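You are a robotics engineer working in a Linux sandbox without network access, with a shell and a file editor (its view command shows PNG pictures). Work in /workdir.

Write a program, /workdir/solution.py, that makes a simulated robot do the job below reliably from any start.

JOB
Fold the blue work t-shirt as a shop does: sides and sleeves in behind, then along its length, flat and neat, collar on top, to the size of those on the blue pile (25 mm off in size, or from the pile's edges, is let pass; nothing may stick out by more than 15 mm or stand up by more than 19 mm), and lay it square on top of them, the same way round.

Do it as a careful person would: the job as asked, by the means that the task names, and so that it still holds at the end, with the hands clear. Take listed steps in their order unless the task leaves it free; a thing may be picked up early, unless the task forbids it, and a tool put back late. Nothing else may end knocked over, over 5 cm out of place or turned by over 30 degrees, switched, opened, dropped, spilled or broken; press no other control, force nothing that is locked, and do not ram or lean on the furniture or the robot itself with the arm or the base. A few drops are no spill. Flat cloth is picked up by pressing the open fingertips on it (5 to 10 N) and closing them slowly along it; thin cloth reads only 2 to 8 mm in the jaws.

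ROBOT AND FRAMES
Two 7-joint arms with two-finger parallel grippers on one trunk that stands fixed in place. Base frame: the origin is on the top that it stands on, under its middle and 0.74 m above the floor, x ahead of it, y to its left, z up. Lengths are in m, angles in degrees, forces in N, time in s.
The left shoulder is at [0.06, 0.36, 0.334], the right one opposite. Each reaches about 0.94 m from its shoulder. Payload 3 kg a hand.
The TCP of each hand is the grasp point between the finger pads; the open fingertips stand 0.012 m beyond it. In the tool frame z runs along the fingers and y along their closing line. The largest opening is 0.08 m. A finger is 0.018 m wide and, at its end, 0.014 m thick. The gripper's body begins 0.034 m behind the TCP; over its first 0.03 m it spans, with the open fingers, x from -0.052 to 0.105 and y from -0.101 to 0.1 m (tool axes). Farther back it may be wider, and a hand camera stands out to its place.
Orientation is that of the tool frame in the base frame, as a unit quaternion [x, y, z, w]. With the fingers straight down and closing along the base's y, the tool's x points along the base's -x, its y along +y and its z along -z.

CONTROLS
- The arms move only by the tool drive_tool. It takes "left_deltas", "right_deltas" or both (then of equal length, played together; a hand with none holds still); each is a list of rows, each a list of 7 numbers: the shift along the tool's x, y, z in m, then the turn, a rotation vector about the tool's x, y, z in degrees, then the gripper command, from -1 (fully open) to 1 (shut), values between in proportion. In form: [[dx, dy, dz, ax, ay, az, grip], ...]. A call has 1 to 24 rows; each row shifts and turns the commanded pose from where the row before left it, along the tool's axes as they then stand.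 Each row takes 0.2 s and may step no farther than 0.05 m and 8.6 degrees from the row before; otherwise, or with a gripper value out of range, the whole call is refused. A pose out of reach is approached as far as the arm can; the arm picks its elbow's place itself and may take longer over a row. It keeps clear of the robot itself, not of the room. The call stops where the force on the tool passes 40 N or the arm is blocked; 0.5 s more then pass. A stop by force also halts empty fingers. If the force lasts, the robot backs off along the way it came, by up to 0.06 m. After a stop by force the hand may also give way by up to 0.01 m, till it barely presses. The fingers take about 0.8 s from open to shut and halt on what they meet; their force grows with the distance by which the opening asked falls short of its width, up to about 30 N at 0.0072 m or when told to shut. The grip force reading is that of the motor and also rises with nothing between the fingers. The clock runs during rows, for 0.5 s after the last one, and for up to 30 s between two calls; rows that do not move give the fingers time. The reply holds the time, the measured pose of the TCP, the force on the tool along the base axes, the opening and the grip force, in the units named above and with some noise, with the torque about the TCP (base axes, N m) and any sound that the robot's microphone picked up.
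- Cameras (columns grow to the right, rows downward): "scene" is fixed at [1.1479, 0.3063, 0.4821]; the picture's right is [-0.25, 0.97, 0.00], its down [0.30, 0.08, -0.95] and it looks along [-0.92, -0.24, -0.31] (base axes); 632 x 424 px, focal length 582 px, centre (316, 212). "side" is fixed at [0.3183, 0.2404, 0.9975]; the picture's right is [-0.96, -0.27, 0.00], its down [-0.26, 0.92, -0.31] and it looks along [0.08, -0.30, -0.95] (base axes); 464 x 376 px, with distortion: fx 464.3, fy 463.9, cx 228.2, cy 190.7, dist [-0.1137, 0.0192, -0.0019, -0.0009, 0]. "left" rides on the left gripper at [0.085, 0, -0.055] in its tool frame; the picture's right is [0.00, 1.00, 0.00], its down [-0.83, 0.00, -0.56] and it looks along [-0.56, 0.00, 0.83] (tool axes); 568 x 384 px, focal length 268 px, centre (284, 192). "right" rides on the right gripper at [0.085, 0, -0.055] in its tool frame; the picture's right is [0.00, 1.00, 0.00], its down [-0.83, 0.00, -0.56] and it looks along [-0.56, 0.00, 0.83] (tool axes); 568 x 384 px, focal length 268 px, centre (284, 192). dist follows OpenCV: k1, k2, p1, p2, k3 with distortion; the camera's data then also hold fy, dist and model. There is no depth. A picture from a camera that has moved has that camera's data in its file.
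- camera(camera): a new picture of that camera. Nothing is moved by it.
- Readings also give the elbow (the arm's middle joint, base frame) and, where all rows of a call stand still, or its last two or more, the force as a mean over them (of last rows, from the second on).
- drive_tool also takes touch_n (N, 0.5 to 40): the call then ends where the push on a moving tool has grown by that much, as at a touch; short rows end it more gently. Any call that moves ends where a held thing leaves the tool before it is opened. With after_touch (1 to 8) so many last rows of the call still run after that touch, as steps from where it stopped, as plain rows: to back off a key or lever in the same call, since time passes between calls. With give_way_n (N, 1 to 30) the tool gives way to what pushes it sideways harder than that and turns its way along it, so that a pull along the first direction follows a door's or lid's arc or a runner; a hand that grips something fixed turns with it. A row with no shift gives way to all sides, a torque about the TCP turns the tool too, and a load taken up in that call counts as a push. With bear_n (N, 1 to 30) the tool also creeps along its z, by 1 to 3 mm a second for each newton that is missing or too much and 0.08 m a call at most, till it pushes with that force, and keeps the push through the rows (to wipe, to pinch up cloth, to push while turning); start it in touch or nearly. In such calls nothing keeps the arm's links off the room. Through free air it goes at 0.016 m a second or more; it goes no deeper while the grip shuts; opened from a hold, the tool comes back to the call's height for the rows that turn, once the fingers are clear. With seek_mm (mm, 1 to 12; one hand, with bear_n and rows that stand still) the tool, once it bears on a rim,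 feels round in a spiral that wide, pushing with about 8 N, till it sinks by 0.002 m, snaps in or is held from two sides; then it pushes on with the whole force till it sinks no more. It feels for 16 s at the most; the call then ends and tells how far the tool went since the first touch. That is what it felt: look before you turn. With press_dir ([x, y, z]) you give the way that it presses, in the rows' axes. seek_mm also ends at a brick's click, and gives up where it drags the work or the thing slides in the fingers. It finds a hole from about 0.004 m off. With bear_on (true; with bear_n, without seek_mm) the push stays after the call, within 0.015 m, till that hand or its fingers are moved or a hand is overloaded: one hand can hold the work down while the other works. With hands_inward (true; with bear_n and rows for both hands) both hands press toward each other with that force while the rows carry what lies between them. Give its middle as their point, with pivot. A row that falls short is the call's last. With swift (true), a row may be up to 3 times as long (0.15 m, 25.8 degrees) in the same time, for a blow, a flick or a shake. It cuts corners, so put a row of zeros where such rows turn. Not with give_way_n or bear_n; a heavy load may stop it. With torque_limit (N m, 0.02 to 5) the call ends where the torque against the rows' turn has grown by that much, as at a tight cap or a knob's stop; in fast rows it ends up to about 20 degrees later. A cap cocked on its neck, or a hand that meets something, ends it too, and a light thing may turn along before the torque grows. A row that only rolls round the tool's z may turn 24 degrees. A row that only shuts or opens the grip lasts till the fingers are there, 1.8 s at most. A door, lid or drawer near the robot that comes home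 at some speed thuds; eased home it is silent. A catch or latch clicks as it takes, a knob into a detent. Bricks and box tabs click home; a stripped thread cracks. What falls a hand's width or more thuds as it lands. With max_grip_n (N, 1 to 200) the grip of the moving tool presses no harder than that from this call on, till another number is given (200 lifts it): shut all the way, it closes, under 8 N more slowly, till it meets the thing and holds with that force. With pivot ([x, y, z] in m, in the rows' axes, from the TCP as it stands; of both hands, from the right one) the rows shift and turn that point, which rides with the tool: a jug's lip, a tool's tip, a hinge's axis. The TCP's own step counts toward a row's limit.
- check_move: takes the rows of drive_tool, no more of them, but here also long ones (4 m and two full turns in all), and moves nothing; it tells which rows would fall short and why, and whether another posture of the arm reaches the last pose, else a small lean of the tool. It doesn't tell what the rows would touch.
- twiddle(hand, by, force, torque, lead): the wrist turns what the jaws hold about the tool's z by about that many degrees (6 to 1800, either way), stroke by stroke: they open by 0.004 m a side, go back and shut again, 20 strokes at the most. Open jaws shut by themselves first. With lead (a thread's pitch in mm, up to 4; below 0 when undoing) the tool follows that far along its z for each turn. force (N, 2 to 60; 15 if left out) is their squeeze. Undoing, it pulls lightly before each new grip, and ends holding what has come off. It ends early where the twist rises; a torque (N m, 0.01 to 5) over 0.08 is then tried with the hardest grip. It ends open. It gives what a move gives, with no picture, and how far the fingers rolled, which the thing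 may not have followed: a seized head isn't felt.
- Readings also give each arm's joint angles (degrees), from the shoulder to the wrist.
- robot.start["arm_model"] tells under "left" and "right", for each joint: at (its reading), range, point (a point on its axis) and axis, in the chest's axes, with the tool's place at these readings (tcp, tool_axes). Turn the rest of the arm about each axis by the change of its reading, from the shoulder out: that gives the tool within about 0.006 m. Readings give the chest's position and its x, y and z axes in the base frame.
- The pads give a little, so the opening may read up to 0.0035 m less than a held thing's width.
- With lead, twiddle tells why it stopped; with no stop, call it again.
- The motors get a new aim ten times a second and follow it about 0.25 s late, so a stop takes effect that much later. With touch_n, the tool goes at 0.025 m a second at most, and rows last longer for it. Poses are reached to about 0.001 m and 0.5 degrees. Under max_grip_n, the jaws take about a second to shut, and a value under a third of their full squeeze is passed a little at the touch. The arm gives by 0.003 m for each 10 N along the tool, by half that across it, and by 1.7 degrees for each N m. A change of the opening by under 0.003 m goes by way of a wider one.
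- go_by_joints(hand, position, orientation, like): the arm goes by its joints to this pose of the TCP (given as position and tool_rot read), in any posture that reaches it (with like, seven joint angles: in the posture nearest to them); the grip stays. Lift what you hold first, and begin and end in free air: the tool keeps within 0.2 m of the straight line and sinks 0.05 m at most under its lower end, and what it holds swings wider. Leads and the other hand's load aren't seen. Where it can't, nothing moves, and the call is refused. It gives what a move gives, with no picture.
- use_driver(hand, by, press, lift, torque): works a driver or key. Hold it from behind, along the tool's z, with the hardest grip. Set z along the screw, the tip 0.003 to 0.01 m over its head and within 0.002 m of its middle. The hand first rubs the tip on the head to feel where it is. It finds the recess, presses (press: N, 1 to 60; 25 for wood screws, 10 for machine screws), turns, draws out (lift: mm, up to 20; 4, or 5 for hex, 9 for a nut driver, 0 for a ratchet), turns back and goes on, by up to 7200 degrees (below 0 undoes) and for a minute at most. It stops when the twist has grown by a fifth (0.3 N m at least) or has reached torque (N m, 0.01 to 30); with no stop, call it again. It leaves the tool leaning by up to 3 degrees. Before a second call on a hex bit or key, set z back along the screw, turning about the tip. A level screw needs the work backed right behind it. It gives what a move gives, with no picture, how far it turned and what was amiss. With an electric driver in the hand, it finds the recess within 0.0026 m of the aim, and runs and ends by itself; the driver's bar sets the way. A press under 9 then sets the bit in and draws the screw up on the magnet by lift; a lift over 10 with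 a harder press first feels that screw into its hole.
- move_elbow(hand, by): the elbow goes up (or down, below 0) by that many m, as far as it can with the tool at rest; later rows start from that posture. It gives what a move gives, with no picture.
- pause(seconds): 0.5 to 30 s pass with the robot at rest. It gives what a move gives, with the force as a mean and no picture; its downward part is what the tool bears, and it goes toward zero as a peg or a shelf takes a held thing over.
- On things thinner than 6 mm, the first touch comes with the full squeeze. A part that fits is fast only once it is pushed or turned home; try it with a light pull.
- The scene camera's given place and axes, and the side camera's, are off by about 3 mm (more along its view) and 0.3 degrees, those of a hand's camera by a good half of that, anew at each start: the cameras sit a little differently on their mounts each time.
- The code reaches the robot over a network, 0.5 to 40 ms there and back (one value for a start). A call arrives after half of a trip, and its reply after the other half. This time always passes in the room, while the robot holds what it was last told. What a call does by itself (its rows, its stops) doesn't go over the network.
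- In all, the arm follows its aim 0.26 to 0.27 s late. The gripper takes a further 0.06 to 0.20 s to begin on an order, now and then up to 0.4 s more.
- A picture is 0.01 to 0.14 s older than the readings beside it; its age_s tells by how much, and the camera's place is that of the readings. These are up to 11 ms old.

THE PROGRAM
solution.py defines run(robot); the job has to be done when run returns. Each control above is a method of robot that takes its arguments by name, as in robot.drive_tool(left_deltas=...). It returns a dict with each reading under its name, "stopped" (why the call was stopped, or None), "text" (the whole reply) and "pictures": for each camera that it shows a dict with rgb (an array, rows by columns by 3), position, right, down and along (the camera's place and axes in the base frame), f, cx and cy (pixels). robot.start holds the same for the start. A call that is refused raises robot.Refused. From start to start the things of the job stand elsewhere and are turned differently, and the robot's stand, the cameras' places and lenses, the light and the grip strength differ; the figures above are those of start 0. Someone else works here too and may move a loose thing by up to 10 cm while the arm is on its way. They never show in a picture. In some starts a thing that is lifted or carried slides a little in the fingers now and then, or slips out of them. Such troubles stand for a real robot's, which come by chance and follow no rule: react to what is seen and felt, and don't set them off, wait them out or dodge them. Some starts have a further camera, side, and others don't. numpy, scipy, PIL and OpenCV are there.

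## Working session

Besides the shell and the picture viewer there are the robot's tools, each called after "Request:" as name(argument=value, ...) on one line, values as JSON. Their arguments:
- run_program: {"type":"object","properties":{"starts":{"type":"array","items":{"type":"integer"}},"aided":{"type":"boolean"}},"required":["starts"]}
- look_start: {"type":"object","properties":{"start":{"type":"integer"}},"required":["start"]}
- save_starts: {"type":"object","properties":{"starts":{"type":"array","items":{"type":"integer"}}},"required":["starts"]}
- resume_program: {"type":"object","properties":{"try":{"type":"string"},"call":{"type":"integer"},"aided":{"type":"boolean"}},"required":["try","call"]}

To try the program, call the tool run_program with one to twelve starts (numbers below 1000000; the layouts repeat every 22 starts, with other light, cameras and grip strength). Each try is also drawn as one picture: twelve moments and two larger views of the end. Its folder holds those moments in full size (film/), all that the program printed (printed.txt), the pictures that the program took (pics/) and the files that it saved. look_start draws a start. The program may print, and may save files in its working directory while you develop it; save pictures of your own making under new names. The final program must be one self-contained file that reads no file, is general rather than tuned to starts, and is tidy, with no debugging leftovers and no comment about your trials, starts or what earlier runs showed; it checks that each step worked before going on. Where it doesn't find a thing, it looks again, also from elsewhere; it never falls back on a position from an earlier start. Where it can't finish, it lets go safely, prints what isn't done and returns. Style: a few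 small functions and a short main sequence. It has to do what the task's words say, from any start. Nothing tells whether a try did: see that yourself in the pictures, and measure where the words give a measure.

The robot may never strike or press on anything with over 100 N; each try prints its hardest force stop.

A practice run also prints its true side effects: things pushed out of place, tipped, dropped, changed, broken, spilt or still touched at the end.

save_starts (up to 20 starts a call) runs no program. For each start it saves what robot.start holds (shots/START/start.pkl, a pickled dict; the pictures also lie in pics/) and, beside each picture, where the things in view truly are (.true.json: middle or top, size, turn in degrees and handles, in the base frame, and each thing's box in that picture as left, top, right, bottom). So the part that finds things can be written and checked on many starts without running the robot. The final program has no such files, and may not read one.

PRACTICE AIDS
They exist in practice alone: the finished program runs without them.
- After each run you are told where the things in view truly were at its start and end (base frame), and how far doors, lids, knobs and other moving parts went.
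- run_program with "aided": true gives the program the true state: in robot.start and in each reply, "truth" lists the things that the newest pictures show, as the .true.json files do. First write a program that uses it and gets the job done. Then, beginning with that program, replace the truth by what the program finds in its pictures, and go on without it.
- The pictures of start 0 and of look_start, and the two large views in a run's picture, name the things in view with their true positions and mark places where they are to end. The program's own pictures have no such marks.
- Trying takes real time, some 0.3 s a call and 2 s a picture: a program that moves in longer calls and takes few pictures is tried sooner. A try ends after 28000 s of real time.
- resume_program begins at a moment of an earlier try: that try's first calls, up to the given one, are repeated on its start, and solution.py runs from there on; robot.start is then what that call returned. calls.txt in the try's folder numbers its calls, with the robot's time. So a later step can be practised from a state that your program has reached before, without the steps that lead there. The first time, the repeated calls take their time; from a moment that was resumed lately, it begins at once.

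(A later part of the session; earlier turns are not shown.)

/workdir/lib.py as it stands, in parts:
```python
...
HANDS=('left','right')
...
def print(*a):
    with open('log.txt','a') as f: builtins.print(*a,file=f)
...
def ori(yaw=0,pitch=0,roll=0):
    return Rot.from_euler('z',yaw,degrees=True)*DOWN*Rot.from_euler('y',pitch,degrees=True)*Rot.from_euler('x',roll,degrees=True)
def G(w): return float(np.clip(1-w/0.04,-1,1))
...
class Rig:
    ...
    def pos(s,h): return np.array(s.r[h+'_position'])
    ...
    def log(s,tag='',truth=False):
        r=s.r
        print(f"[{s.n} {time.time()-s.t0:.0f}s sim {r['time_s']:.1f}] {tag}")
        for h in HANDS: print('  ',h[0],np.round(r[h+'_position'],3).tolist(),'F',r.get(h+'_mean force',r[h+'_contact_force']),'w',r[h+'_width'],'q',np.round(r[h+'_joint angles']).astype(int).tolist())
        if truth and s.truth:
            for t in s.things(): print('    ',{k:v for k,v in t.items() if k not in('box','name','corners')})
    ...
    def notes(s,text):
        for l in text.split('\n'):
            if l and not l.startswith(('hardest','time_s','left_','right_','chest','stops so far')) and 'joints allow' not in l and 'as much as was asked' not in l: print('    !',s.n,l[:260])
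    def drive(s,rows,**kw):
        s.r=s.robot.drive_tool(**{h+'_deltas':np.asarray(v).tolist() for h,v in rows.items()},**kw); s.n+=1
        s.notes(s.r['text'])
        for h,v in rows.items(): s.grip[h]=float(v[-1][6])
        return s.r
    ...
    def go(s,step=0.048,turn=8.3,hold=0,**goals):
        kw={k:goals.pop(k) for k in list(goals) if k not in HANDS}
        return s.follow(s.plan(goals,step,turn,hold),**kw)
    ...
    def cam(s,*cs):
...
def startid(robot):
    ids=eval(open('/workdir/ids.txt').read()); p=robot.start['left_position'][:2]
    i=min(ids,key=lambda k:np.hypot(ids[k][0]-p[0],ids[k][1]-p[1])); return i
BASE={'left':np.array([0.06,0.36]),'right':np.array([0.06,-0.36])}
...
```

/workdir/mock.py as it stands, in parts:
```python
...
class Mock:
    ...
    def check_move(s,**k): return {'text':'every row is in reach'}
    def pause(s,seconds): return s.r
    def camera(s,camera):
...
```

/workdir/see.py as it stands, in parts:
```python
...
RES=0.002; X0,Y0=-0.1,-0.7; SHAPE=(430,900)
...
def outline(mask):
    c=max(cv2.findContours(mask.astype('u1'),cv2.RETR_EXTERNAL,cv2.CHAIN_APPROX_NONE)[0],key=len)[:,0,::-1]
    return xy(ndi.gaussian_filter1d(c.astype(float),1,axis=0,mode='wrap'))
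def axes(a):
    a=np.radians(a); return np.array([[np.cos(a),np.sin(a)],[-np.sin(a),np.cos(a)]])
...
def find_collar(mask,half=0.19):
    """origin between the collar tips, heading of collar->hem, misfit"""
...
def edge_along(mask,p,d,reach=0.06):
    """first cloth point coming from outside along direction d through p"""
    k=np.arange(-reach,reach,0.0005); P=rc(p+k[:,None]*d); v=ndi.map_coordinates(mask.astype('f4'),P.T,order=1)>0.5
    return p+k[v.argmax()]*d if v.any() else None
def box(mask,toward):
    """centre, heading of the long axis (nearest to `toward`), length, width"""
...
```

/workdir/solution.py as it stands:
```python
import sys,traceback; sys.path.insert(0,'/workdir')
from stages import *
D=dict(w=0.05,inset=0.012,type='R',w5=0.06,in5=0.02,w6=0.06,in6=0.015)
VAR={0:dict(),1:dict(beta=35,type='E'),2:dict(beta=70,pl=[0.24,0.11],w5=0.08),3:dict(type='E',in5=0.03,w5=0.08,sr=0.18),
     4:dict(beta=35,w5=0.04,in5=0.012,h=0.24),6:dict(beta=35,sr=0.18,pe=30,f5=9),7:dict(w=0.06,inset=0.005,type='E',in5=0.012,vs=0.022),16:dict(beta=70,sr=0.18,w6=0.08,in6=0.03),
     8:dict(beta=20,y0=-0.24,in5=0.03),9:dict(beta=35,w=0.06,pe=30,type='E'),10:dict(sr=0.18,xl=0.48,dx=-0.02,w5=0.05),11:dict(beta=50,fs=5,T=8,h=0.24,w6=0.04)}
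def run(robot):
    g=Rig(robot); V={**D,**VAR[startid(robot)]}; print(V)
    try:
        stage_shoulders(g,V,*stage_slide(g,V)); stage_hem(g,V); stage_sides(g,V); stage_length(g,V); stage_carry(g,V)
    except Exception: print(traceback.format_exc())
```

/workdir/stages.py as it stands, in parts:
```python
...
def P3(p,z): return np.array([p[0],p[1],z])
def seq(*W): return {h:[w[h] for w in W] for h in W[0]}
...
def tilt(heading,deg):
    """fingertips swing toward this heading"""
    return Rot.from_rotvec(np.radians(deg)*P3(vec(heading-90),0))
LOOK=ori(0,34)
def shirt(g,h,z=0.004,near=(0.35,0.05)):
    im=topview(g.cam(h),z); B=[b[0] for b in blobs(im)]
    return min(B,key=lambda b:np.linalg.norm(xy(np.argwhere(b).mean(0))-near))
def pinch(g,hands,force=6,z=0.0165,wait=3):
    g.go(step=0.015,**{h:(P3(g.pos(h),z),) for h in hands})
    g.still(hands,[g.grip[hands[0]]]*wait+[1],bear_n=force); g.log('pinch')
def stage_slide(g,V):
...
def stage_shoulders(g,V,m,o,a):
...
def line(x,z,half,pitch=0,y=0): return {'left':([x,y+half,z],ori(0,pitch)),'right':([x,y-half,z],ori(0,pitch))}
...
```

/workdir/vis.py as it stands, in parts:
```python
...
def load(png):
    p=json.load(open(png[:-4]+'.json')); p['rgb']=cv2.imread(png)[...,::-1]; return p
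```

View /workdir/pics/s.png

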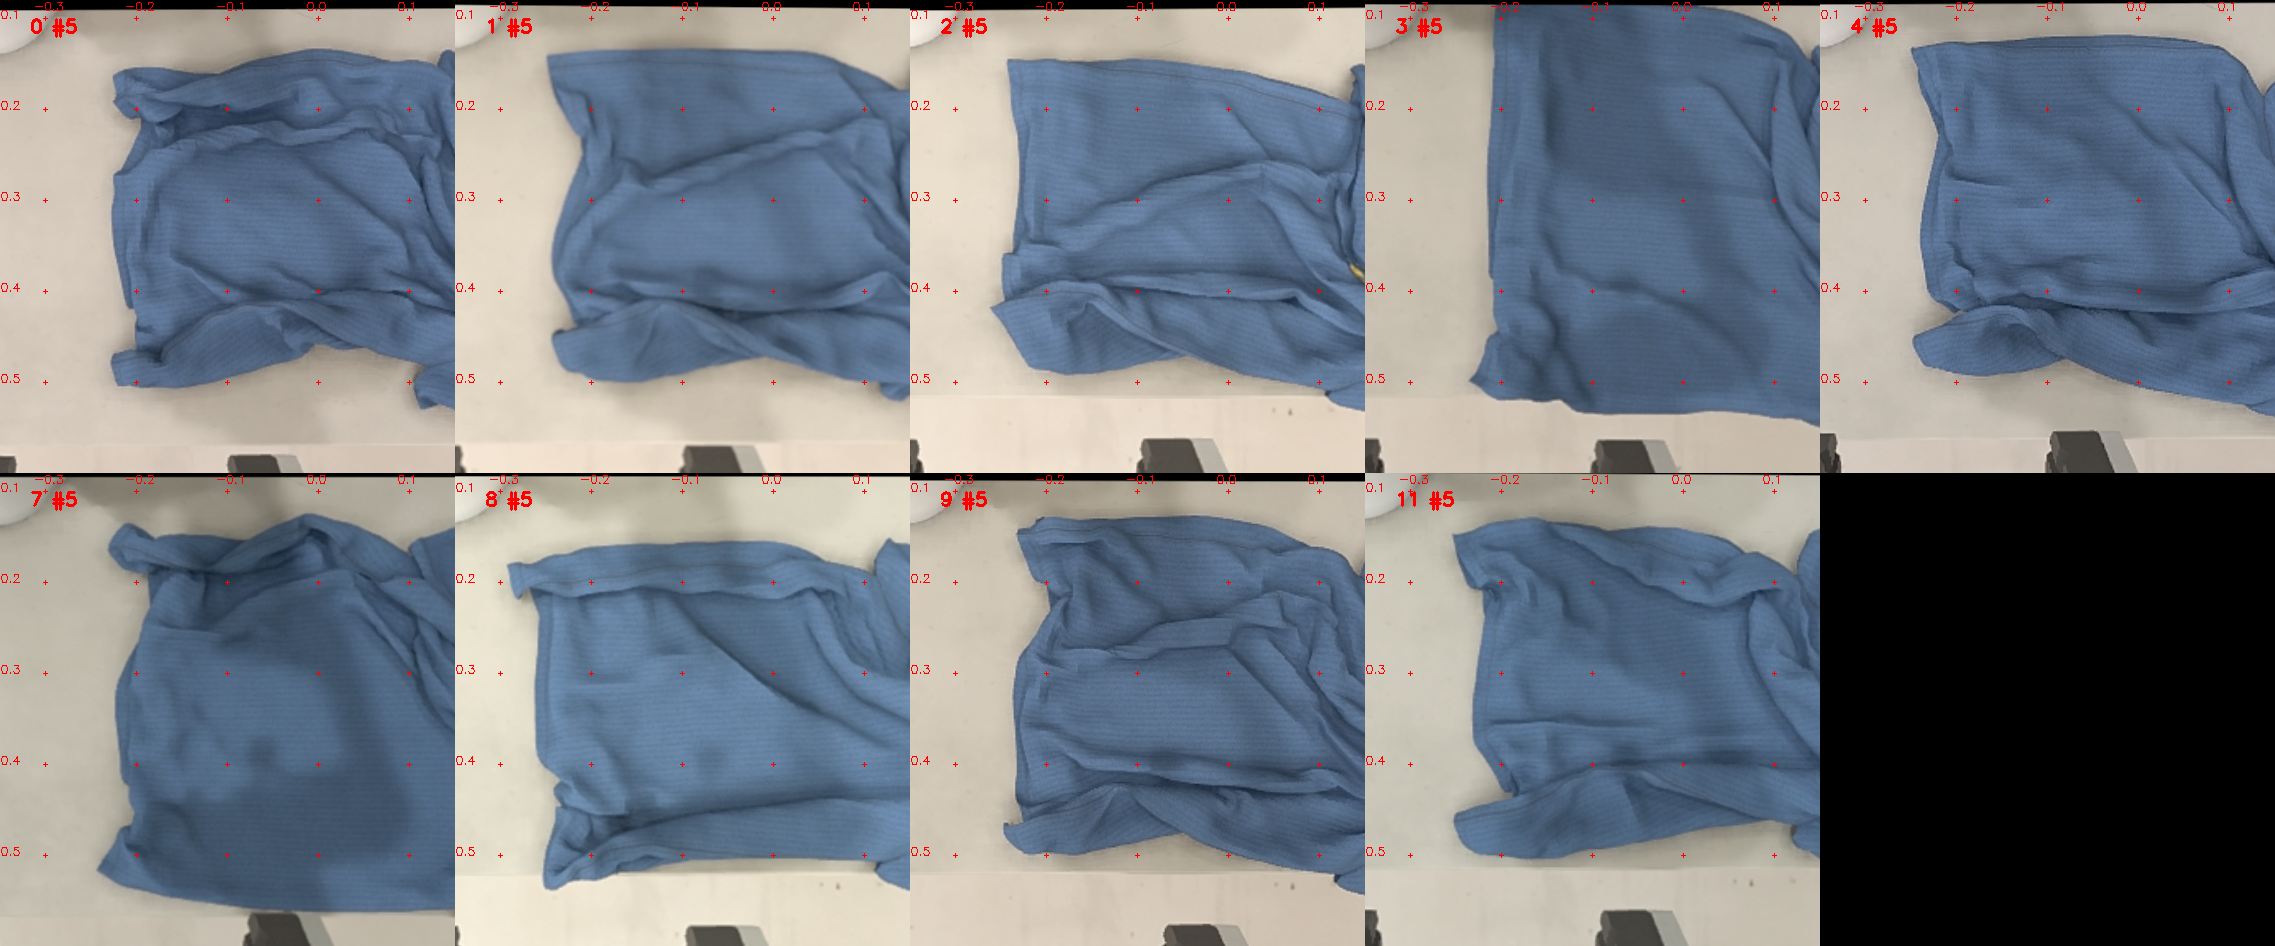

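```bash
cd /workdir && cat > stages2.py <<'E'
from stages import *
import stages
class Abort(Exception): pass
class Rig2(Rig):
    dry=False
    def follow(s,paths,**kw):
        if s.dry: paths={h:[(np.array([p[0],p[1],max(p[2],0.085)]),R,g) for p,R,g in path] for h,path in paths.items()}; kw.pop('bear_n',None)
        r=super().follow(paths,**kw)
        if 'touch_n' not in kw and 'bear_n' not in kw:
            err=max(np.linalg.norm(s.pos(h)-p[-1][0]) for h,p in paths.items())
            if err>0.03: s.log('short %.3f'%err); raise Abort()
        return r
    def still(s,hands,grips,**kw):
        if s.dry: kw={}
        return super().still(hands,grips,**kw)
    def settle(s,h,p,R):
        """by joints into the upright posture"""
        d=np.array(p[:2])-BASE[h]; az=np.degrees(np.arctan2(d[1],d[0])); x=R.apply([-1,0,0]); yaw=np.degrees(np.arctan2(x[1],x[0])); k=1 if h=='right' else -1
        q7=(k*(az-yaw)+209)%360-209
        s.r=s.robot.go_by_joints(hand=h,position=[float(a) for a in p],orientation=R.as_quat().tolist(),like=[k*az,0,0,120,0,60,q7]); s.n+=1; s.notes(s.r['text'])
def stereo(g,h,z,near,d=(0,0.12,0)):
    m=shirt(g,h,z,near); g.go(**{h:(g.pos(h)+d,)}); g.cam(h); g.cam('scene'); return m
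def rect(c,a,L,W):
    X,Y=np.meshgrid(X0+RES*np.arange(SHAPE[0]),Y0+RES*np.arange(SHAPE[1]),indexing='ij'); q=(np.stack([X,Y],-1)-c)@axes(a).T
    return (abs(q[...,0])<L/2)&(abs(q[...,1])<W/2)
def s_hem(g,V):
    m=shirt(g,'right'); x=V.get('xl',0.46)
    if g.dry: m=rect([0.33,0.05],90,0.55,0.36)
    if V.get('sweep'):
        C=outline(m); C=C[C[:,1]<-0.1]; tip=C[np.argmax(C[:,0]-2*C[:,1])]; p=tip+[-0.004,0.022]; print('tip',tip)
        g.go(right=[(P3(p,0.1),ori(0),1),(P3(p,0.03),)]); g.go(step=0.01,right=(P3(p,0.0165),))
        g.go(step=0.02,bear_n=2,right=(P3(p+[V['sweep'],0],0.0165),)); g.log('swept')
        g.go(right=[(g.pos('right')+[0,0,0.05],),([0.47,-0.22,0.3],LOOK,G(V['w']))]); m2=shirt(g,'right'); m=m if g.dry else m2
    while (q:=edge_along(m,np.array([x+0.015,-0.2]),np.array([0,1.]),0.12)) is None and x>0.3: x-=0.005
    p=edge_along(m,np.array([x,-0.2]),np.array([0,1.]),0.12)+[0,V['inset']]; print('hem',p)
    g.go(right=[(P3(p,0.1),ori(0)),(P3(p,0.035),)]); pinch(g,['right'])
def release(g,V,kind,out,w):
    if kind=='comb':
        g.go(step=0.015,**{h:(g.pos(h)+P3(0.05*np.array(out[h]),0),None,G(0.012)) for h in HANDS})
    elif kind=='press':
        g.go(step=0.012,**{h:(P3(g.pos(h),0.0175),) for h in HANDS}); g.still(HANDS,[1,G(w)],bear_n=2)
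    else: g.still(HANDS,[G(0.035)])
def s_sides(g,V):
    half=min(0.28,np.linalg.norm(g.pos('left')-g.pos('right'))/2); ym=(g.pos('left')[1]+g.pos('right')[1])/2; yc=V.get('yc',0)
    g.go(**seq(line(0.47,0.2,half,0,ym),line(0.47,0.54,0.30,5,yc))); g.log('line up')
    g.drive({'left':[[0,0.005,0,0,0,0,1]]*10,'right':[[0,-0.005,0,0,0,0,1]]*10},touch_n=V.get('T',4)); g.log('taut')
    half=(g.pos('left')[1]-g.pos('right')[1])/2; print('half',half)
    h=V.get('h',0.26); xb=V.get('xb',0.22); xf=V.get('xf',0.475)
    g.go(**seq(line(0.36,h+0.15,half,25,yc),line(xb,h,half,42,yc)),step=0.04); g.log('near')
    g.go(**seq(line(xb+0.12,0.15,half,25,yc),line(xf,0.022,half,0,yc)),step=0.035); g.log('down')
    release(g,V,V.get('rel','open'),{'left':[0,1],'right':[0,-1]},0.05)
    g.go(left=[(g.pos('left')+[0,0.015,0.05],),([0.47,0.4,0.25],ori(0),G(V['w5']))],right=[(g.pos('right')+[0,-0.015,0.05],),([0.44,yc-0.06,0.42],LOOK,G(V['w5']))])
    m=stereo(g,'right',0.008,(0.33,yc))
    if g.dry: m=rect([0.335,yc+0.02],90,0.7,0.28)
    return m
def pair(g,P,near):
    """hands at P['near'], P['far'], moved as one"""
    far=[h for h in HANDS if h!=near][0]
    def at(dy,z,pitch=0,side=0,spread=0): return {near:(P3(P[0]+[0,dy],z),tilt(90,side)*ori(0,pitch-spread)),far:(P3(P[1]+[0,dy],z),tilt(90,side)*ori(0,pitch+spread))}
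    return at
def approach(g,at,near,spread):
    W=at(0,0.16,0,0,spread)
    far=[h for h in HANDS if h!=near][0]
    if near=='left':
        g.settle('right',W['right'][0]+[0.05,-0.08,0.08],ori(0)); g.settle('left',[0.36,0.2,0.25],ori(0))
    else:
        g.settle('right',W['right'][0]+[0.05,0,0.08],ori(0)); g.settle('left',[0.52,0.35,0.25],ori(0))
    g.log('settled'); g.go(**seq(W,at(0,0.04,0,0,spread)))
def ends(m,f,A,W,inset):
    return [edge_along(m,f+k*W/2*A[1],-k*A[1])-k*inset*A[1] for k in (-1,1)]
def s_roll(g,V,m):
    c,a,L,W=box(m,-90); A=axes(a); print('strip',c,a,L,W); near='left'; Lc=0.37
    def fold(f,Lh,H,first=True):
        P=ends(m,f,A,W,V['in5']); at=pair(g,P,near); sp=10*(V['in5']>0.035); print('M',P)
        if first: approach(g,at,near,sp)
        else: g.go(**seq(at(0,0.08,0,0,sp),at(0,0.04,0,0,sp)))
        pinch(g,HANDS,z=0.02,force=V.get('f5',6)); return at,sp
    if V['mode']=='hinge':
        Lh=L-Lc-0.02; H=V['H']; at,sp=fold(c+(Lc-L/2)*A[0],Lh,H)
        ly=np.linspace(0,Lh,300); ly=ly[np.argmin(abs(ly+np.sqrt(H*H+2*H*0.6*ly)-Lh))]+1e-4; off=ly+0.6*ly*np.arccosh(1+H/(0.6*ly)); top=min(H,0.29); end=top-Lh-off; print('lying',ly,'end',end)
        pt=25*(at(top,0)[near][0][1]>0.13)
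        g.go(step=0.04,**seq(at(top,H+0.012,10+pt,0,sp))); g.log('top'); g.cam('scene')
        g.go(step=0.035,**seq(at(end+H*0.9+0.01,H*0.9,12,0,sp),at(end,0.035,12,0,sp))); g.log('down')
    else:
        at,sp=fold(c+(L/2-0.17)*A[0],0.15,0.16)
        g.go(step=0.04,**seq(at(0.15,0.175,0,0,sp))); g.go(step=0.035,**seq(at(0,0.035,0,0,sp))); release(g,V,'open',None,0); g.go(**{h:(g.pos(h)+[0,0,0.05],None,G(V['w5'])) for h in HANDS}); g.cam('scene')
        at,sp=fold(c+(Lc-L/2)*A[0],0,0,False); d=2*(L-Lc-0.17)
        g.go(step=0.035,**seq(at(0,0.06,5,0,sp),at(-d+0.03,0.06,12,0,sp),at(-d,0.035,12,0,sp))); g.log('down')
    release(g,V,V.get('rel5','open'),{h:[0,-1] for h in HANDS},V['w5'])
    y=g.pos('left')[1]+0.18
    g.go(left=[(g.pos('left')+[0,-0.015,0.06],),([0.3,y-0.1,0.25],),([0.40,y+0.06,0.38],LOOK,G(0.05))],right=[(g.pos('right')+[0,-0.015,0.06],),([0.55,y-0.25,0.2],),([0.52,y-0.33,0.2],ori(0),G(0.05))])
    m=stereo(g,'left',0.015,(0.33,y),(0,-0.11,0))
    return rect([0.335,y],90,0.37,0.28) if g.dry else m
def s_beta(g,V,m):
    c,a,L,W=box(m,-90); A=axes(a); print('strip',c,a,L,W)
    P=[edge_along(m,c-(L/2-0.03)*A[0]+k*(W/2-V['in5'])*A[1],A[0])+0.018*A[0] for k in (-1,1)]; print(P)
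    at=pair(g,P,'right'); sp=10*(V['in5']>0.035); approach(g,at,'right',sp); pinch(g,HANDS,z=0.02); y=P[0][1]
    g.go(**seq(at(0.1-y,0.35,10,0,sp),at(0.15-y,0.67,20,0,sp))); g.log('top'); g.cam('scene')
    g.go(step=0.04,**seq(at(-0.17-y,0.35,30,0,sp))); g.log('mid'); g.cam('scene')
    g.go(step=0.035,**seq(at(0.14-y,0.04,10,0,sp))); g.log('down'); release(g,V,'open',None,0)
    g.go(right=[(g.pos('right')+[0,0.015,0.06],),([0.28,0.05,0.25],),([0.40,-0.08,0.38],LOOK,G(0.05))],left=[(g.pos('left')+[0,0.015,0.06],),([0.55,0.25,0.2],),([0.52,0.4,0.2],ori(0),G(0.05))])
    stereo(g,'right',0.015,(0.33,0),(0,0.11,0))
def s_drag(g,V,m):
    C=outline(m); x0,x1=np.percentile(C[C[:,1]<C[:,1].min()+0.1,0],[2,98]); y=C[:,1].min()+0.02
    P=[edge_along(m,np.array([x,y]),np.array([0,1.]))+[0,V.get('in6',0.012)] for x in (x0+0.025,x1-0.025)]; print('M',P)
    at=pair(g,P,'left'); g.go(**seq(at(0,0.2),at(0,0.045))); pinch(g,HANDS,z=0.025,wait=4); d=max(-0.3,-0.4-y)
    g.go(step=0.035,**seq(at(-0.03,0.08,10,-10),at(d+0.03,0.08,15,-15),at(d,0.04,15,-15))); g.log('dragged')
    release(g,V,V.get('rel6','open'),{h:[0,-1] for h in HANDS},0.05)
    y=g.pos('left')[1]+0.18
    g.go(left=[(g.pos('left')+[0,0,0.06],),([0.3,y-0.08,0.25],),([0.40,y+0.12,0.38],LOOK,G(0.05))],right=[(g.pos('right')+[0,-0.015,0.06],),([0.55,y-0.25,0.2],),([0.52,y-0.33,0.2],ori(0),G(0.05))])
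    stereo(g,'left',0.015,(0.33,y),(0,-0.11,0))
E
cat > exp12.py <<'E'
import sys,traceback; sys.path.insert(0,'/workdir')
from stages2 import *
DRY=True
D=dict(w=0.05,inset=0.012,w5=0.06,in5=0.02,mode='hinge',beta=20,yc=-0.08,xl=0.48,sr=0.15)
VAR={0:dict(H=0.30),1:dict(H=0.30,in5=0.045,w5=0.08,f5=9,rel='comb',rel5='press',rel6='comb',sweep=0.06),
     2:dict(H=0.25,rel='press',rel5='comb',sweep=0.06),3:dict(H=0.25,in5=0.045,w5=0.08,f5=9,rel='comb',rel6='press'),
     4:dict(H=0.20,yc=0,rel='comb',rel5='press',sweep=0.08),6:dict(H=0.20,yc=0,in5=0.04,rel='press',rel5='comb'),
     7:dict(H=0.15,yc=0.06,rel='comb',rel5='comb',sweep=0.06),8:dict(H=0.15,yc=0.06,in5=0.03,rel5='press'),
     9:dict(mode='track',yc=0.0,rel='comb',sweep=0.06),10:dict(mode='track',yc=0.0,in5=0.03,rel='press',rel5='comb'),
     11:dict(mode='beta',in5=0.025,rel='comb',sweep=0.06),16:dict(mode='beta',in5=0.045,rel='press')}
def run(robot):
    g=Rig2(robot); g.dry=DRY; V={**D,**VAR[startid(robot)]}; print(V)
    try:
        if DRY:
            g.go(left=([0.38,0.5,0.42],LOOK,1),right=([0.42,0.05,0.45],LOOK,-1)); m=shirt(g,'right'); o,a,e=find_collar(m)
            A=axes(a); d=next(d for d in np.arange(0,0.3,0.005) if np.linalg.norm(o+np.array([0.045+d,0.135])@A-BASE['left'])>0.325)
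            sh=np.round(d*A[0]/RES).astype(int); S=(np.roll(m,sh,(0,1)),o+sh*RES,a); g.go(left=([0.47,0.4,0.25],ori(30)))
        else: S=stage_slide(g,V)
        stage_shoulders(g,V,*S); s_hem(g,V); m=s_sides(g,V)
        if V['mode']=='beta': s_beta(g,V,m)
        else: s_drag(g,V,s_roll(g,V,m))
    except Exception: print(traceback.format_exc())
E
cp exp12.py solution.py
python3 - <<'E'
import re
s=open('/workdir/mock.py').read()
if 'go_by_joints' not in s:
    s=s.replace("    def pause(","    def go_by_joints(s,hand,position,orientation,like=None):\n        r=dict(s.r); r[hand+'_position']=list(position); r[hand+'_tool_rot']=list(orientation); r['text']=''; r['time_s']+=2; s.r=r; return r\n    def pause(")
    open('/workdir/mock.py','w').write(s)
E
for i in 1 4 9 11; do rm -f log.txt; python3 mock.py $i runs/011_start$i/pics/003_right.png; grep -A8 Trace log.txt; tail -3 log.txt; done; cat ids.txt
```

```text
  pic 12 left 0.058 [[0.287, -0.128, 0.002], [0.412, 0.307, 0.002], [0.45, 0.292, 0.029], [0.19, -0.001, 0.001]] [0.197, 0.284, 0.002]
  pic 13 left 0.058 [[0.287, -0.128, 0.002], [0.412, 0.307, 0.002], [0.45, 0.292, 0.029], [0.19, -0.001, 0.001]] [0.197, 0.284, 0.002]
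  pic 14 scene 0.058 [[0.287, -0.128, 0.002], [0.412, 0.307, 0.002], [0.45, 0.292, 0.029], [0.19, -0.001, 0.001]] [0.197, 0.284, 0.002]
  pic 12 left 0.058 [[0.319, -0.129, 0.002], [0.399, 0.317, 0.002], [0.438, 0.306, 0.029], [0.209, -0.014, 0.001]] [0.187, 0.271, 0.002]
  pic 13 left 0.058 [[0.319, -0.129, 0.002], [0.399, 0.317, 0.002], [0.438, 0.306, 0.029], [0.209, -0.014, 0.001]] [0.187, 0.271, 0.002]
  pic 14 scene 0.058 [[0.319, -0.129, 0.002], [0.399, 0.317, 0.002], [0.438, 0.306, 0.029], [0.209, -0.014, 0.001]] [0.187, 0.271, 0.002]
  pic 12 left 0.058 [[0.381, -0.161, 0.002], [0.362, 0.291, 0.002], [0.403, 0.289, 0.029], [0.248, -0.072, 0.001]] [0.165, 0.201, 0.002]
  pic 13 left 0.058 [[0.381, -0.161, 0.002], [0.362, 0.291, 0.002], [0.403, 0.289, 0.029], [0.248, -0.072, 0.001]] [0.165, 0.201, 0.002]
  pic 14 scene 0.058 [[0.381, -0.161, 0.002], [0.362, 0.291, 0.002], [0.403, 0.289, 0.029], [0.248, -0.072, 0.001]] [0.165, 0.201, 0.002]
  pic 10 right 0.058 [[0.342, -0.127, 0.002], [0.364, 0.325, 0.002], [0.405, 0.319, 0.029], [0.219, -0.027, 0.001]] [0.16, 0.253, 0.002]
  pic 11 right 0.058 [[0.342, -0.127, 0.002], [0.364, 0.325, 0.002], [0.405, 0.319, 0.029], [0.219, -0.027, 0.001]] [0.16, 0.253, 0.002]
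  pic 12 scene 0.058 [[0.342, -0.127, 0.002], [0.364, 0.325, 0.002], [0.405, 0.319, 0.029], [0.219, -0.027, 0.001]] [0.16, 0.253, 0.002]
{0: [0.4139, 0.3869], 1: [0.3808, 0.5643], 2: [0.4428, 0.5052], 3: [0.3389, 0.4718], 4: [0.3428, 0.4289], 5: [0.5561, 0.376], 6: [0.5455, 0.392], 7: [0.4904, 0.3758], 8: [0.3929, 0.4831], 9: [0.4321, 0.5149], 10: [0.4868, 0.4628], 11: [0.424, 0.5209], 12: [0.5141, 0.4038], 13: [0.4728, 0.3965], 14: [0.4408, 0.5372], 15: [0.5281, 0.4568], 16: [0.4998, 0.3268], 17: [0.479, 0.3213], 18: [0.5074, 0.4401], 19: [0.5392, 0.4007], 20: [0.4621, 0.3695], 21: [0.4441, 0.5193]}
```

Request:
run_program(starts=[0,1,3,4,7,9,11,16], aided=true)

```text
start 0: the program ran to its end; ended at 66 s after 34 calls; force stops 0; side effects: none; picture: runs/012_start0/film.png
truly, at the start (base frame, m): blue work t-shirt middle [0.313, 0.057, 0.016], its own corners (two of the hem, then the upper outer ends) [[0.307, -0.207, 0.002], [0.347, 0.244, 0.002], [0.387, 0.236, 0.029], [0.187, -0.102, 0.001]], the middle of its top edge [0.14, 0.18, 0.002], 45% lying open; folded work t-shirt middle [0.305, 0.6, 0.029], turned 96.0 degrees; folded work t-shirt middle [0.291, 0.588, 0.009], turned 94.0 degrees
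truly, at the end (base frame, m): blue work t-shirt middle [0.313, 0.057, 0.016], its own corners (two of the hem, then the upper outer ends) [[0.307, -0.207, 0.002], [0.347, 0.244, 0.002], [0.387, 0.236, 0.029], [0.187, -0.102, 0.001]], the middle of its top edge [0.14, 0.18, 0.002], 45% lying open

start 1: the program ran to its end; ended at 75 s after 39 calls; force stops 0; side effects: none; picture: runs/012_start1/film.png
truly, at the start (base frame, m): blue work t-shirt middle [0.343, 0.13, 0.016], its own corners (two of the hem, then the upper outer ends) [[0.287, -0.128, 0.002], [0.412, 0.307, 0.002], [0.45, 0.292, 0.029], [0.19, -0.001, 0.001]], the middle of its top edge [0.197, 0.284, 0.002], 45% lying open; folded work t-shirt middle [0.267, 0.69, 0.029], turned 104.0 degrees; folded work t-shirt middle [0.255, 0.679, 0.009], turned 101.0 degrees
truly, at the end (base frame, m): blue work t-shirt middle [0.343, 0.13, 0.016], its own corners (two of the hem, then the upper outer ends) [[0.287, -0.128, 0.002], [0.412, 0.307, 0.002], [0.45, 0.292, 0.029], [0.19, -0.001, 0.001]], the middle of its top edge [0.197, 0.284, 0.002], 45% lying open

start 3: the program ran to its end; ended at 78 s after 41 calls; force stops 0; side effects: none; picture: runs/012_start3/film.png
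truly, at the start (base frame, m): blue work t-shirt middle [0.351, 0.114, 0.016], its own corners (two of the hem, then the upper outer ends) [[0.356, -0.15, 0.002], [0.377, 0.302, 0.002], [0.417, 0.297, 0.029], [0.232, -0.05, 0.001]], the middle of its top edge [0.173, 0.229, 0.002], 45% lying open; folded work t-shirt middle [0.234, 0.637, 0.029], turned 100.0 degrees; folded work t-shirt middle [0.22, 0.622, 0.009], turned 98.0 degrees
truly, at the end (base frame, m): blue work t-shirt middle [0.351, 0.114, 0.016], its own corners (two of the hem, then the upper outer ends) [[0.356, -0.15, 0.002], [0.377, 0.302, 0.002], [0.417, 0.297, 0.029], [0.232, -0.05, 0.001]], the middle of its top edge [0.173, 0.229, 0.002], 45% lying open

start 4: the program ran to its end; ended at 90 s after 47 calls; force stops 0; side effects: none; picture: runs/012_start4/film.png
truly, at the start (base frame, m): blue work t-shirt middle [0.348, 0.133, 0.016], its own corners (two of the hem, then the upper outer ends) [[0.319, -0.129, 0.002], [0.399, 0.317, 0.002], [0.438, 0.306, 0.029], [0.209, -0.014, 0.001]], the middle of its top edge [0.187, 0.271, 0.002], 45% lying open; folded work t-shirt middle [0.314, 0.7, 0.029], turned 82.0 degrees; folded work t-shirt middle [0.298, 0.701, 0.009], turned 79.0 degrees
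truly, at the end (base frame, m): blue work t-shirt middle [0.348, 0.133, 0.016], its own corners (two of the hem, then the upper outer ends) [[0.319, -0.129, 0.002], [0.399, 0.317, 0.002], [0.438, 0.306, 0.029], [0.209, -0.014, 0.001]], the middle of its top edge [0.187, 0.271, 0.002], 45% lying open

start 7: the program ran to its end; ended at 76 s after 39 calls; force stops 0; side effects: none; picture: runs/012_start7/film.png
truly, at the start (base frame, m): blue work t-shirt middle [0.356, 0.062, 0.016], its own corners (two of the hem, then the upper outer ends) [[0.352, -0.202, 0.002], [0.388, 0.249, 0.002], [0.428, 0.242, 0.029], [0.231, -0.097, 0.001]], the middle of its top edge [0.182, 0.184, 0.002], 45% lying open; folded work t-shirt middle [0.258, 0.623, 0.029], turned 105.0 degrees; folded work t-shirt middle [0.246, 0.613, 0.009], turned 102.0 degrees
truly, at the end (base frame, m): blue work t-shirt middle [0.356, 0.062, 0.016], its own corners (two of the hem, then the upper outer ends) [[0.352, -0.202, 0.002], [0.388, 0.249, 0.002], [0.428, 0.242, 0.029], [0.231, -0.097, 0.001]], the middle of its top edge [0.182, 0.184, 0.002], 45% lying open

start 9: the program ran to its end; ended at 87 s after 45 calls; force stops 0; side effects: none; picture: runs/012_start9/film.png
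truly, at the start (base frame, m): blue work t-shirt middle [0.353, 0.101, 0.016], its own corners (two of the hem, then the upper outer ends) [[0.381, -0.161, 0.002], [0.362, 0.291, 0.002], [0.403, 0.289, 0.029], [0.248, -0.072, 0.001]], the middle of its top edge [0.165, 0.201, 0.002], 45% lying open; folded work t-shirt middle [0.235, 0.641, 0.029], turned 94.0 degrees; folded work t-shirt middle [0.22, 0.632, 0.009], turned 92.0 degrees
truly, at the end (base frame, m): blue work t-shirt middle [0.353, 0.101, 0.016], its own corners (two of the hem, then the upper outer ends) [[0.381, -0.161, 0.002], [0.362, 0.291, 0.002], [0.403, 0.289, 0.029], [0.248, -0.072, 0.001]], the middle of its top edge [0.165, 0.201, 0.002], 45% lying open

start 11: the program ran to its end; ended at 65 s after 34 calls; force stops 0; side effects: none; picture: runs/012_start11/film.png
truly, at the start (base frame, m): blue work t-shirt middle [0.338, 0.137, 0.016], its own corners (two of the hem, then the upper outer ends) [[0.342, -0.127, 0.002], [0.364, 0.325, 0.002], [0.405, 0.319, 0.029], [0.219, -0.027, 0.001]], the middle of its top edge [0.16, 0.253, 0.002], 45% lying open; folded work t-shirt middle [0.202, 0.625, 0.029], turned 92.0 degrees; folded work t-shirt middle [0.185, 0.619, 0.009], turned 89.0 degrees
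truly, at the end (base frame, m): blue work t-shirt middle [0.338, 0.137, 0.016], its own corners (two of the hem, then the upper outer ends) [[0.342, -0.127, 0.002], [0.364, 0.325, 0.002], [0.405, 0.319, 0.029], [0.219, -0.027, 0.001]], the middle of its top edge [0.16, 0.253, 0.002], 45% lying open; folded work t-shirt middle [0.202, 0.625, 0.029], turned 92.0 degrees; folded work t-shirt middle [0.185, 0.619, 0.009], turned 89.0 degrees

start 16: the program ran to its end; ended at 55 s after 29 calls; force stops 0; side effects: none; picture: runs/012_start16/film.png
truly, at the start (base frame, m): blue work t-shirt middle [0.346, 0.065, 0.016], its own corners (two of the hem, then the upper outer ends) [[0.407, -0.192, 0.002], [0.331, 0.254, 0.002], [0.372, 0.257, 0.029], [0.265, -0.12, 0.001]], the middle of its top edge [0.147, 0.14, 0.002], 45% lying open; folded work t-shirt middle [0.317, 0.622, 0.029], turned 81.0 degrees; folded work t-shirt middle [0.301, 0.622, 0.009], turned 78.0 degrees
truly, at the end (base frame, m): blue work t-shirt middle [0.346, 0.065, 0.016], its own corners (two of the hem, then the upper outer ends) [[0.407, -0.192, 0.002], [0.331, 0.254, 0.002], [0.372, 0.257, 0.029], [0.265, -0.12, 0.001]], the middle of its top edge [0.147, 0.14, 0.002], 45% lying open; folded work t-shirt middle [0.317, 0.622, 0.029], turned 81.0 degrees; folded work t-shirt middle [0.301, 0.622, 0.009], turned 78.0 degrees
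```

```bash
cd /workdir && cat > lg.sh <<'E'
#!/bin/bash
# lg.sh RUN start... : compact logs
r=$(printf %03d $1); shift
for s in "$@"; do echo "== $s"; grep -v '  pic\|^collar\|^{\|^\[array' runs/${r}_start$s/log.txt | sed -e 's/, /,/g' -e 's/ F \[[^]]*\]//' | awk '/^   [lr] /{printf "%s", substr($0,3); next} {printf "\n%s",$0}' | cut -c1-230; echo; done
E
chmod +x lg.sh; ./lg.sh 12 0 4; for s in 1 3 7 9 11 16; do ./lg.sh 12 $s | tail -4; done; sed -n 24,34p runs/012_start4/calls.txt
```

```text
== 0

[6 10s sim 11.3] pinch l [0.345,0.2,0.086] w 0.0 q [2,-1,28,169,2,12,84] r [0.19,-0.036,0.084] w 0.0002 q [39,2,28,165,-4,13,15]
[7 13s sim 15.8] hang l [0.478,-0.199,0.691] w 0.0 q [21,16,34,62,19,68,69] r [0.199,-0.201,0.691] w 0.0002 q [10,-35,35,94,-26,141,19]
[9 19s sim 20.7] laid l [0.478,0.173,0.28] w 0.0 q [63,-14,-46,139,19,54,25] r [0.2,0.172,0.282] w 0.0002 q [20,31,64,101,-19,87,92]
[12 24s sim 25.8] let go B l [0.48,0.296,0.179] w 0.0 q [72,-4,-70,145,23,48,-13] r [0.47,-0.221,0.396] w 0.0498 q [-26,-1,40,108,9,106,14]
hem [ 0.48   -0.2125]
[16 30s sim 32.2] pinch l [0.48,0.296,0.179] w 0.0 q [72,-4,-70,145,23,48,-13] r [0.48,-0.212,0.085] w 0.0001 q [-20,16,35,147,-24,22,37]
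[17 33s sim 35.4] line up l [0.472,0.223,0.541] w 0.0 q [59,-22,-32,106,-9,97,28] r [0.471,-0.38,0.539] w 0.0001 q [-30,-24,21,110,7,97,-11]
[18 35s sim 37.9] taut l [0.47,0.272,0.541] w 0.0 q [56,-26,-34,108,-12,98,24] r [0.47,-0.431,0.539] w 0.0001 q [-31,-22,17,109,5,97,-16]
half 0.35175
[19 38s sim 40.6] near l [0.222,0.272,0.259] w 0.0 q [52,-41,-36,162,-3,91,32] r [0.219,-0.43,0.26] w 0.0001 q [-31,-37,18,163,-2,93,-19]
[20 40s sim 43.6] down l [0.476,0.271,0.084] w 0.0 q [58,15,-41,150,28,21,-9] r [0.475,-0.431,0.084] w 0.0001 q [-31,11,20,151,-11,19,-2]
strip [ 0.335 -0.06 ] -90.0 0.6960000000000001 0.27800000000000014
M [array([ 0.2155,-0.082 ]),array([ 0.4545,-0.082 ])]
[28 52s sim 54.7] settled l [0.36,0.2,0.25] w 0.06 q [-8,-38,39,161,29,54,6] r [0.505,-0.162,0.24] w 0.0599 q [12,-3,12,137,1,46,23]
[31 57s sim 61.3] pinch l [0.216,-0.083,0.085] w 0.0001 q [-49,-29,125,140,48,32,37] r [0.454,-0.083,0.084] w 0.0001 q [19,17,14,140,-11,24,43]
lying 0.004193645484949834 end -0.033988692370993556
[32 61s sim 64.5] top l [0.215,0.208,0.313] w 0.0001 q [2,-44,24,156,25,101,12] r [0.456,0.206,0.313] w 0.0001 q [34,51,27,49,8,104,56]
    ! 34 the left upper arm leant on something,up to 104 N
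    ! 34 stopped in row 5 (left hand): the arm was blocked (upper arm on something outside); the commanded pose is now the measured one
[34 63s sim 66.2] short 0.342 l [0.215,0.168,0.274] w 0.0001 q [8,-54,34,164,34,84,16] r [0.454,0.17,0.273] w 0.0001 q [31,31,24,86,0,75,53]
Traceback (most recent call last):
  File "solution.py",line 21,in run
    else: s_drag(g,V,s_roll(g,V,m))
                     ~~~~~~^^^^^^^
  File "/workdir/stages2.py",line 83,in s_roll
    g.go(step=0.035,**seq(at(end+H*0.9+0.01,H*0.9,12,0,sp),at(end,0.035,12,0,sp))); g.log('down')
    ~~~~^^^^^^^^^^^^^^^^^^^^^^^^^^^^^^^^^^^^^^^^^^^^^^^^^^^^^^^^^^^^^^^^^^^^^^^^^^
  File "/workdir/lib.py",line 67,in go
    return s.follow(s.plan(goals,step,turn,hold),**kw)
           ~~~~~~~~^^^^^^^^^^^^^^^^^^^^^^^^^^^^^^^^^^^
  File "/workdir/stages2.py",line 11,in follow
    if err>0.03: s.log('short %.3f'%err); raise Abort()
                                          ^^^^^^^^^^^^^
stages2.Abort

== 4

[6 10s sim 11.1] pinch l [0.376,0.284,0.084] w 0.0 q [-6,-1,20,169,2,11,63] r [0.204,0.061,0.086] w 0.0 q [49,13,20,147,-12,21,29]
[7 13s sim 15.9] hang l [0.48,-0.198,0.691] w 0.0 q [20,17,35,61,18,69,70] r [0.199,-0.202,0.687] w 0.0 q [20,-32,31,95,-27,142,25]
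[9 18s sim 21.0] laid l [0.481,0.169,0.28] w 0.0 q [64,-13,-46,138,20,54,25] r [0.197,0.172,0.282] w 0.0 q [27,25,54,102,-13,85,88]
[12 22s sim 26.3] let go B l [0.48,0.301,0.182] w 0.0 q [75,-6,-74,145,20,48,-11] r [0.473,-0.222,0.401] w 0.0503 q [-10,0,24,107,8,106,14]
tip [ 0.50727243 -0.22327243]
[16 28s sim 33.3] swept l [0.479,0.302,0.182] w 0.0 q [75,-6,-74,145,20,48,-11] r [0.584,-0.201,0.085] w 0.0 q [-4,26,20,127,-17,30,29]
hem [ 0.48   -0.2125]
[21 36s sim 41.5] pinch l [0.479,0.302,0.182] w 0.0 q [75,-6,-74,145,20,48,-11] r [0.48,-0.211,0.085] w 0.0002 q [-5,14,22,147,-14,21,30]
[22 38s sim 44.5] line up l [0.467,0.299,0.539] w 0.0 q [55,-28,-34,110,-14,98,23] r [0.465,-0.302,0.543] w 0.0002 q [-12,-23,15,110,6,97,2]
[23 41s sim 47.0] taut l [0.469,0.348,0.538] w 0.0 q [52,-30,-36,110,-16,99,18] r [0.469,-0.353,0.541] w 0.0002 q [-14,-23,11,110,4,97,-4]
half 0.35035
[24 44s sim 49.8] near l [0.218,0.353,0.26] w 0.0 q [41,-48,-40,163,-14,99,25] r [0.218,-0.347,0.259] w 0.0002 q [-11,-38,14,164,6,96,-5]
[25 46s sim 52.8] down l [0.479,0.349,0.083] w 0.0 q [54,16,-46,151,32,21,-22] r [0.475,-0.352,0.087] w 0.0002 q [-14,9,14,153,-6,18,5]
strip [0.335 0.02 ] -90.0 0.6960000000000002 0.27800000000000014
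M [array([ 0.2155,-0.002 ]),array([ 0.4545,-0.002 ])]
[33 57s sim 65.0] settled l [0.36,0.2,0.25] w 0.0602 q [-8,-38,39,161,29,54,6] r [0.504,-0.082,0.24] w 0.0597 q [28,3,4,130,0,48,32]
[36 63s sim 71.4] pinch l [0.216,-0.004,0.085] w 0.0002 q [-40,-21,116,153,48,25,33] r [0.456,-0.001,0.084] w 0.0001 q [38,22,4,130,-4,27,44]
lying 0.06866856187290973 end -0.2757323472533949
[37 65s sim 73.7] top l [0.215,0.199,0.213] w 0.0002 q [-4,-35,37,164,33,84,7] r [0.452,0.197,0.21] w 0.0001 q [38,49,16,65,14,91,48]
[39 69s sim 77.9] down l [0.214,-0.276,0.084] w 0.0002 q [38,49,41,99,-25,48,87] r [0.453,-0.279,0.087] w 0.0001 q [12,10,-1,148,5,35,7]
M [array([ 0.221 ,-0.2685]),array([ 0.449 ,-0.2685])]
    ! 47 right hand out of reach,approached as far as the arm can: row 4 (row 4: the arm would meet the other arm; short by 0.011 m and 0.0 degrees)
    ! 47 stopped in row 4 (left hand): the arm was blocked (arm near the other arm); the commanded pose is now the measured one
[47 82s sim 90.0] short 0.293 l [0.351,-0.181,0.333] w 0.0503 q [11,31,56,90,-2,82,66] r [0.5,-0.382,0.201] w 0.0499 q [80,-46,-83,143,-56,59,37]
Traceback (most recent call last):
  File "solution.py",line 21,in run
    else: s_drag(g,V,s_roll(g,V,m))
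          ~~~~~~^^^^^^^^^^^^^^^^^^^
  File "/workdir/stages2.py",line 106,in s_drag
    at=pair(g,P,'left'); g.go(**seq(at(0,0.2),at(0,0.045))); pinch(g,HANDS,z=0.025,wait=4); d=max(-0.3,-0.4-y)
                         ~~~~^^^^^^^^^^^^^^^^^^^^^^^^^^^^^^
  File "/workdir/lib.py",line 67,in go
    return s.follow(s.plan(goals,step,turn,hold),**kw)
           ~~~~~~~~^^^^^^^^^^^^^^^^^^^^^^^^^^^^^^^^^^^
  File "/workdir/stages2.py",line 11,in follow
    if err>0.03: s.log('short %.3f'%err); raise Abort()
                                          ^^^^^^^^^^^^^
stages2.Abort

    if err>0.03: s.log('short %.3f'%err); raise Abort()
                                          ^^^^^^^^^^^^^
stages2.Abort

    if err>0.03: s.log('short %.3f'%err); raise Abort()
                                          ^^^^^^^^^^^^^
stages2.Abort

    if err>0.03: s.log('short %.3f'%err); raise Abort()
                                          ^^^^^^^^^^^^^
stages2.Abort

    if err>0.03: s.log('short %.3f'%err); raise Abort()
                                          ^^^^^^^^^^^^^
stages2.Abort

    if err>0.03: s.log('short %.3f'%err); raise Abort()
                                          ^^^^^^^^^^^^^
stages2.Abort

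Refused: it found no way there; nothing moved

24 49.8 s drive_tool
25 52.8 s drive_tool
26 54.4 s drive_tool
27 57.6 s drive_tool
28 57.6 s camera
29 59.3 s drive_tool
30 59.4 s camera
31 59.4 s camera
32 61.6 s go_by_joints
33 65.0 s go_by_joints
34 67.7 s drive_tool
```

```bash
cd /workdir && cat > kin.py <<'E'
import pickle,numpy as np
from scipy.spatial.transform import Rotation as Rot
S=pickle.load(open('/workdir/shots/0/start.pkl','rb')); CH=np.array([0,0,0.3339])
M={h:{k:np.array(v,float) for k,v in S['arm_model'][h].items()} for h in ('left','right')}
def rod(a,t):
    K=np.array([[0,-a[2],a[1]],[a[2],0,-a[0]],[-a[1],a[0],0]]); return np.eye(3)+np.sin(t)*K+(1-np.cos(t))*K@K
def fk(h,q):
    m=M[h]; R=np.eye(3); t=np.zeros(3); P=[];A=[]
    for p,a,d in zip(m['point'],m['axis'],np.radians(np.array(q)-m['at'])):
        a=a/np.linalg.norm(a); P.append(R@p+t+CH); A.append(R@a); r=rod(a,d); t=t+R@(p-r@p); R=R@r
    p=R@m['tcp']+t+CH; P=np.array(P); A=np.array(A)
    return p,R@m['tool_axes'].T,np.vstack([np.cross(A,p-P).T,A.T]),P
def err(h,q,p,R):
    c,C,J,P=fk(h,q); return np.r_[p-c,Rot.from_matrix(R.as_matrix()@C.T).as_rotvec()],J
def ik(h,q,p,R,W=np.ones(7),it=12,lock=None):
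    q=np.array(q,float); lo,hi=M[h]['range'].T
    for _ in range(it):
        e,J=err(h,q,p,R)
        if abs(e).max()<1e-4: break
        w=W.copy()
        if lock is not None: w[lock]=0
        for k in range(3):
            d=np.degrees((w*J).T@np.linalg.solve((w*J)@J.T+1e-5*np.eye(6),e)); d*=min(1,15/max(1e-9,abs(d).max()))
            bad=((q+d<lo)|(q+d>hi))&(w>0)
            if not bad.any(): break
            w[bad]=0
        q=np.clip(q+d,lo,hi)
    return q,np.linalg.norm(err(h,q,p,R)[0][:3])
E
cat > fitk.py <<'E'
import sys,re,numpy as np,kin,mock,importlib,builtins
from scipy.spatial.transform import Rotation as Rot
class K(mock.Mock):
    def __init__(s,*a): super().__init__(*a); s.W=np.ones(7)
    def drive_tool(s,left_deltas=None,right_deltas=None,**kw):
        old=s.r; r=super().drive_tool(left_deltas,right_deltas,**kw)
        for h,rows in (('left',left_deltas),('right',right_deltas)):
            if not rows: continue
            p,R=np.array(old[h+'_position']),Rot.from_quat(old[h+'_tool_rot']); q=old[h+'_joint angles']
            for a in rows:
                p=p+R.apply(a[:3]); R=R*Rot.from_rotvec(a[3:6],degrees=True); q,e=kin.ik(h,q,p,R,s.W)
            r[h+'_joint angles']=q
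        return r
import solution
i=int(sys.argv[1]); solution.run(K(i,f'runs/012_start{i}/pics/002_right.png'))
E
ls runs/012_start4/pics | head -12; rm -f log.txt; python3 fitk.py 4; mkdir -p runs/999_start4; mv log.txt runs/999_start4/; ./lg.sh 999 4 | head -16
```

```text
000_left.json
000_left.png
000_right.json
000_right.png
000_scene.json
000_scene.png
000_side.json
000_side.png
002_right.json
002_right.png
010_scene.json
010_scene.png
== 4

[6 0s sim 9.7] pinch l [0.373,0.285,0.085] w 0.003 q [-7,-1,21,170,2,12,63] r [0.203,0.063,0.085] w 0.003 q [51,13,18,147,-12,21,29]
[7 0s sim 14.4] hang l [0.48,-0.2,0.69] w 0.003 q [17,18,39,61,16,69,71] r [0.2,-0.2,0.69] w 0.003 q [20,-31,31,94,-27,143,25]
[9 0s sim 17.7] laid l [0.48,0.17,0.28] w 0.003 q [-8,-10,24,137,34,60,14] r [0.2,0.17,0.28] w 0.003 q [24,27,58,102,-15,85,89]
[12 1s sim 21.7] let go B l [0.48,0.3,0.18] w 0.003 q [-14,-1,16,144,28,50,-17] r [0.47,-0.22,0.4] w 0.05 q [-21,-1,36,107,9,106,14]
tip [ 0.50727243 -0.22327243]
[16 1s sim 28.4] swept l [0.48,0.3,0.18] w 0.003 q [-14,-1,16,144,28,50,-17] r [0.583,-0.201,0.085] w 0.003 q [-12,27,27,127,-24,31,33]
hem [ 0.48   -0.2125]
[21 1s sim 35.6] pinch l [0.48,0.3,0.18] w 0.003 q [-14,-1,16,144,28,50,-17] r [0.48,-0.212,0.085] w 0.003 q [-17,15,32,147,-22,22,36]
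[22 1s sim 38.5] line up l [0.47,0.3,0.54] w 0.003 q [-14,-22,17,109,6,97,2] r [0.47,-0.3,0.54] w 0.003 q [-28,-25,28,109,11,98,-2]
[23 1s sim 41.0] taut l [0.47,0.35,0.54] w 0.003 q [-16,-22,13,110,5,97,-3] r [0.47,-0.35,0.54] w 0.003 q [-30,-24,24,110,9,98,-8]
half 0.35000000000000003
[24 1s sim 43.7] near l [0.22,0.35,0.26] w 0.003 q [-12,-38,14,164,6,96,-6] r [0.22,-0.35,0.26] w 0.003 q [-23,-41,26,163,10,97,-12]
[25 1s sim 46.6] down l [0.475,0.35,0.085] w 0.003 q [-16,10,16,153,-9,18,8] r [0.475,-0.35,0.085] w 0.003 q [-32,11,29,153,-17,19,14]
strip [0.335 0.02 ] -90.0 0.6960000000000002 0.27800000000000014
```

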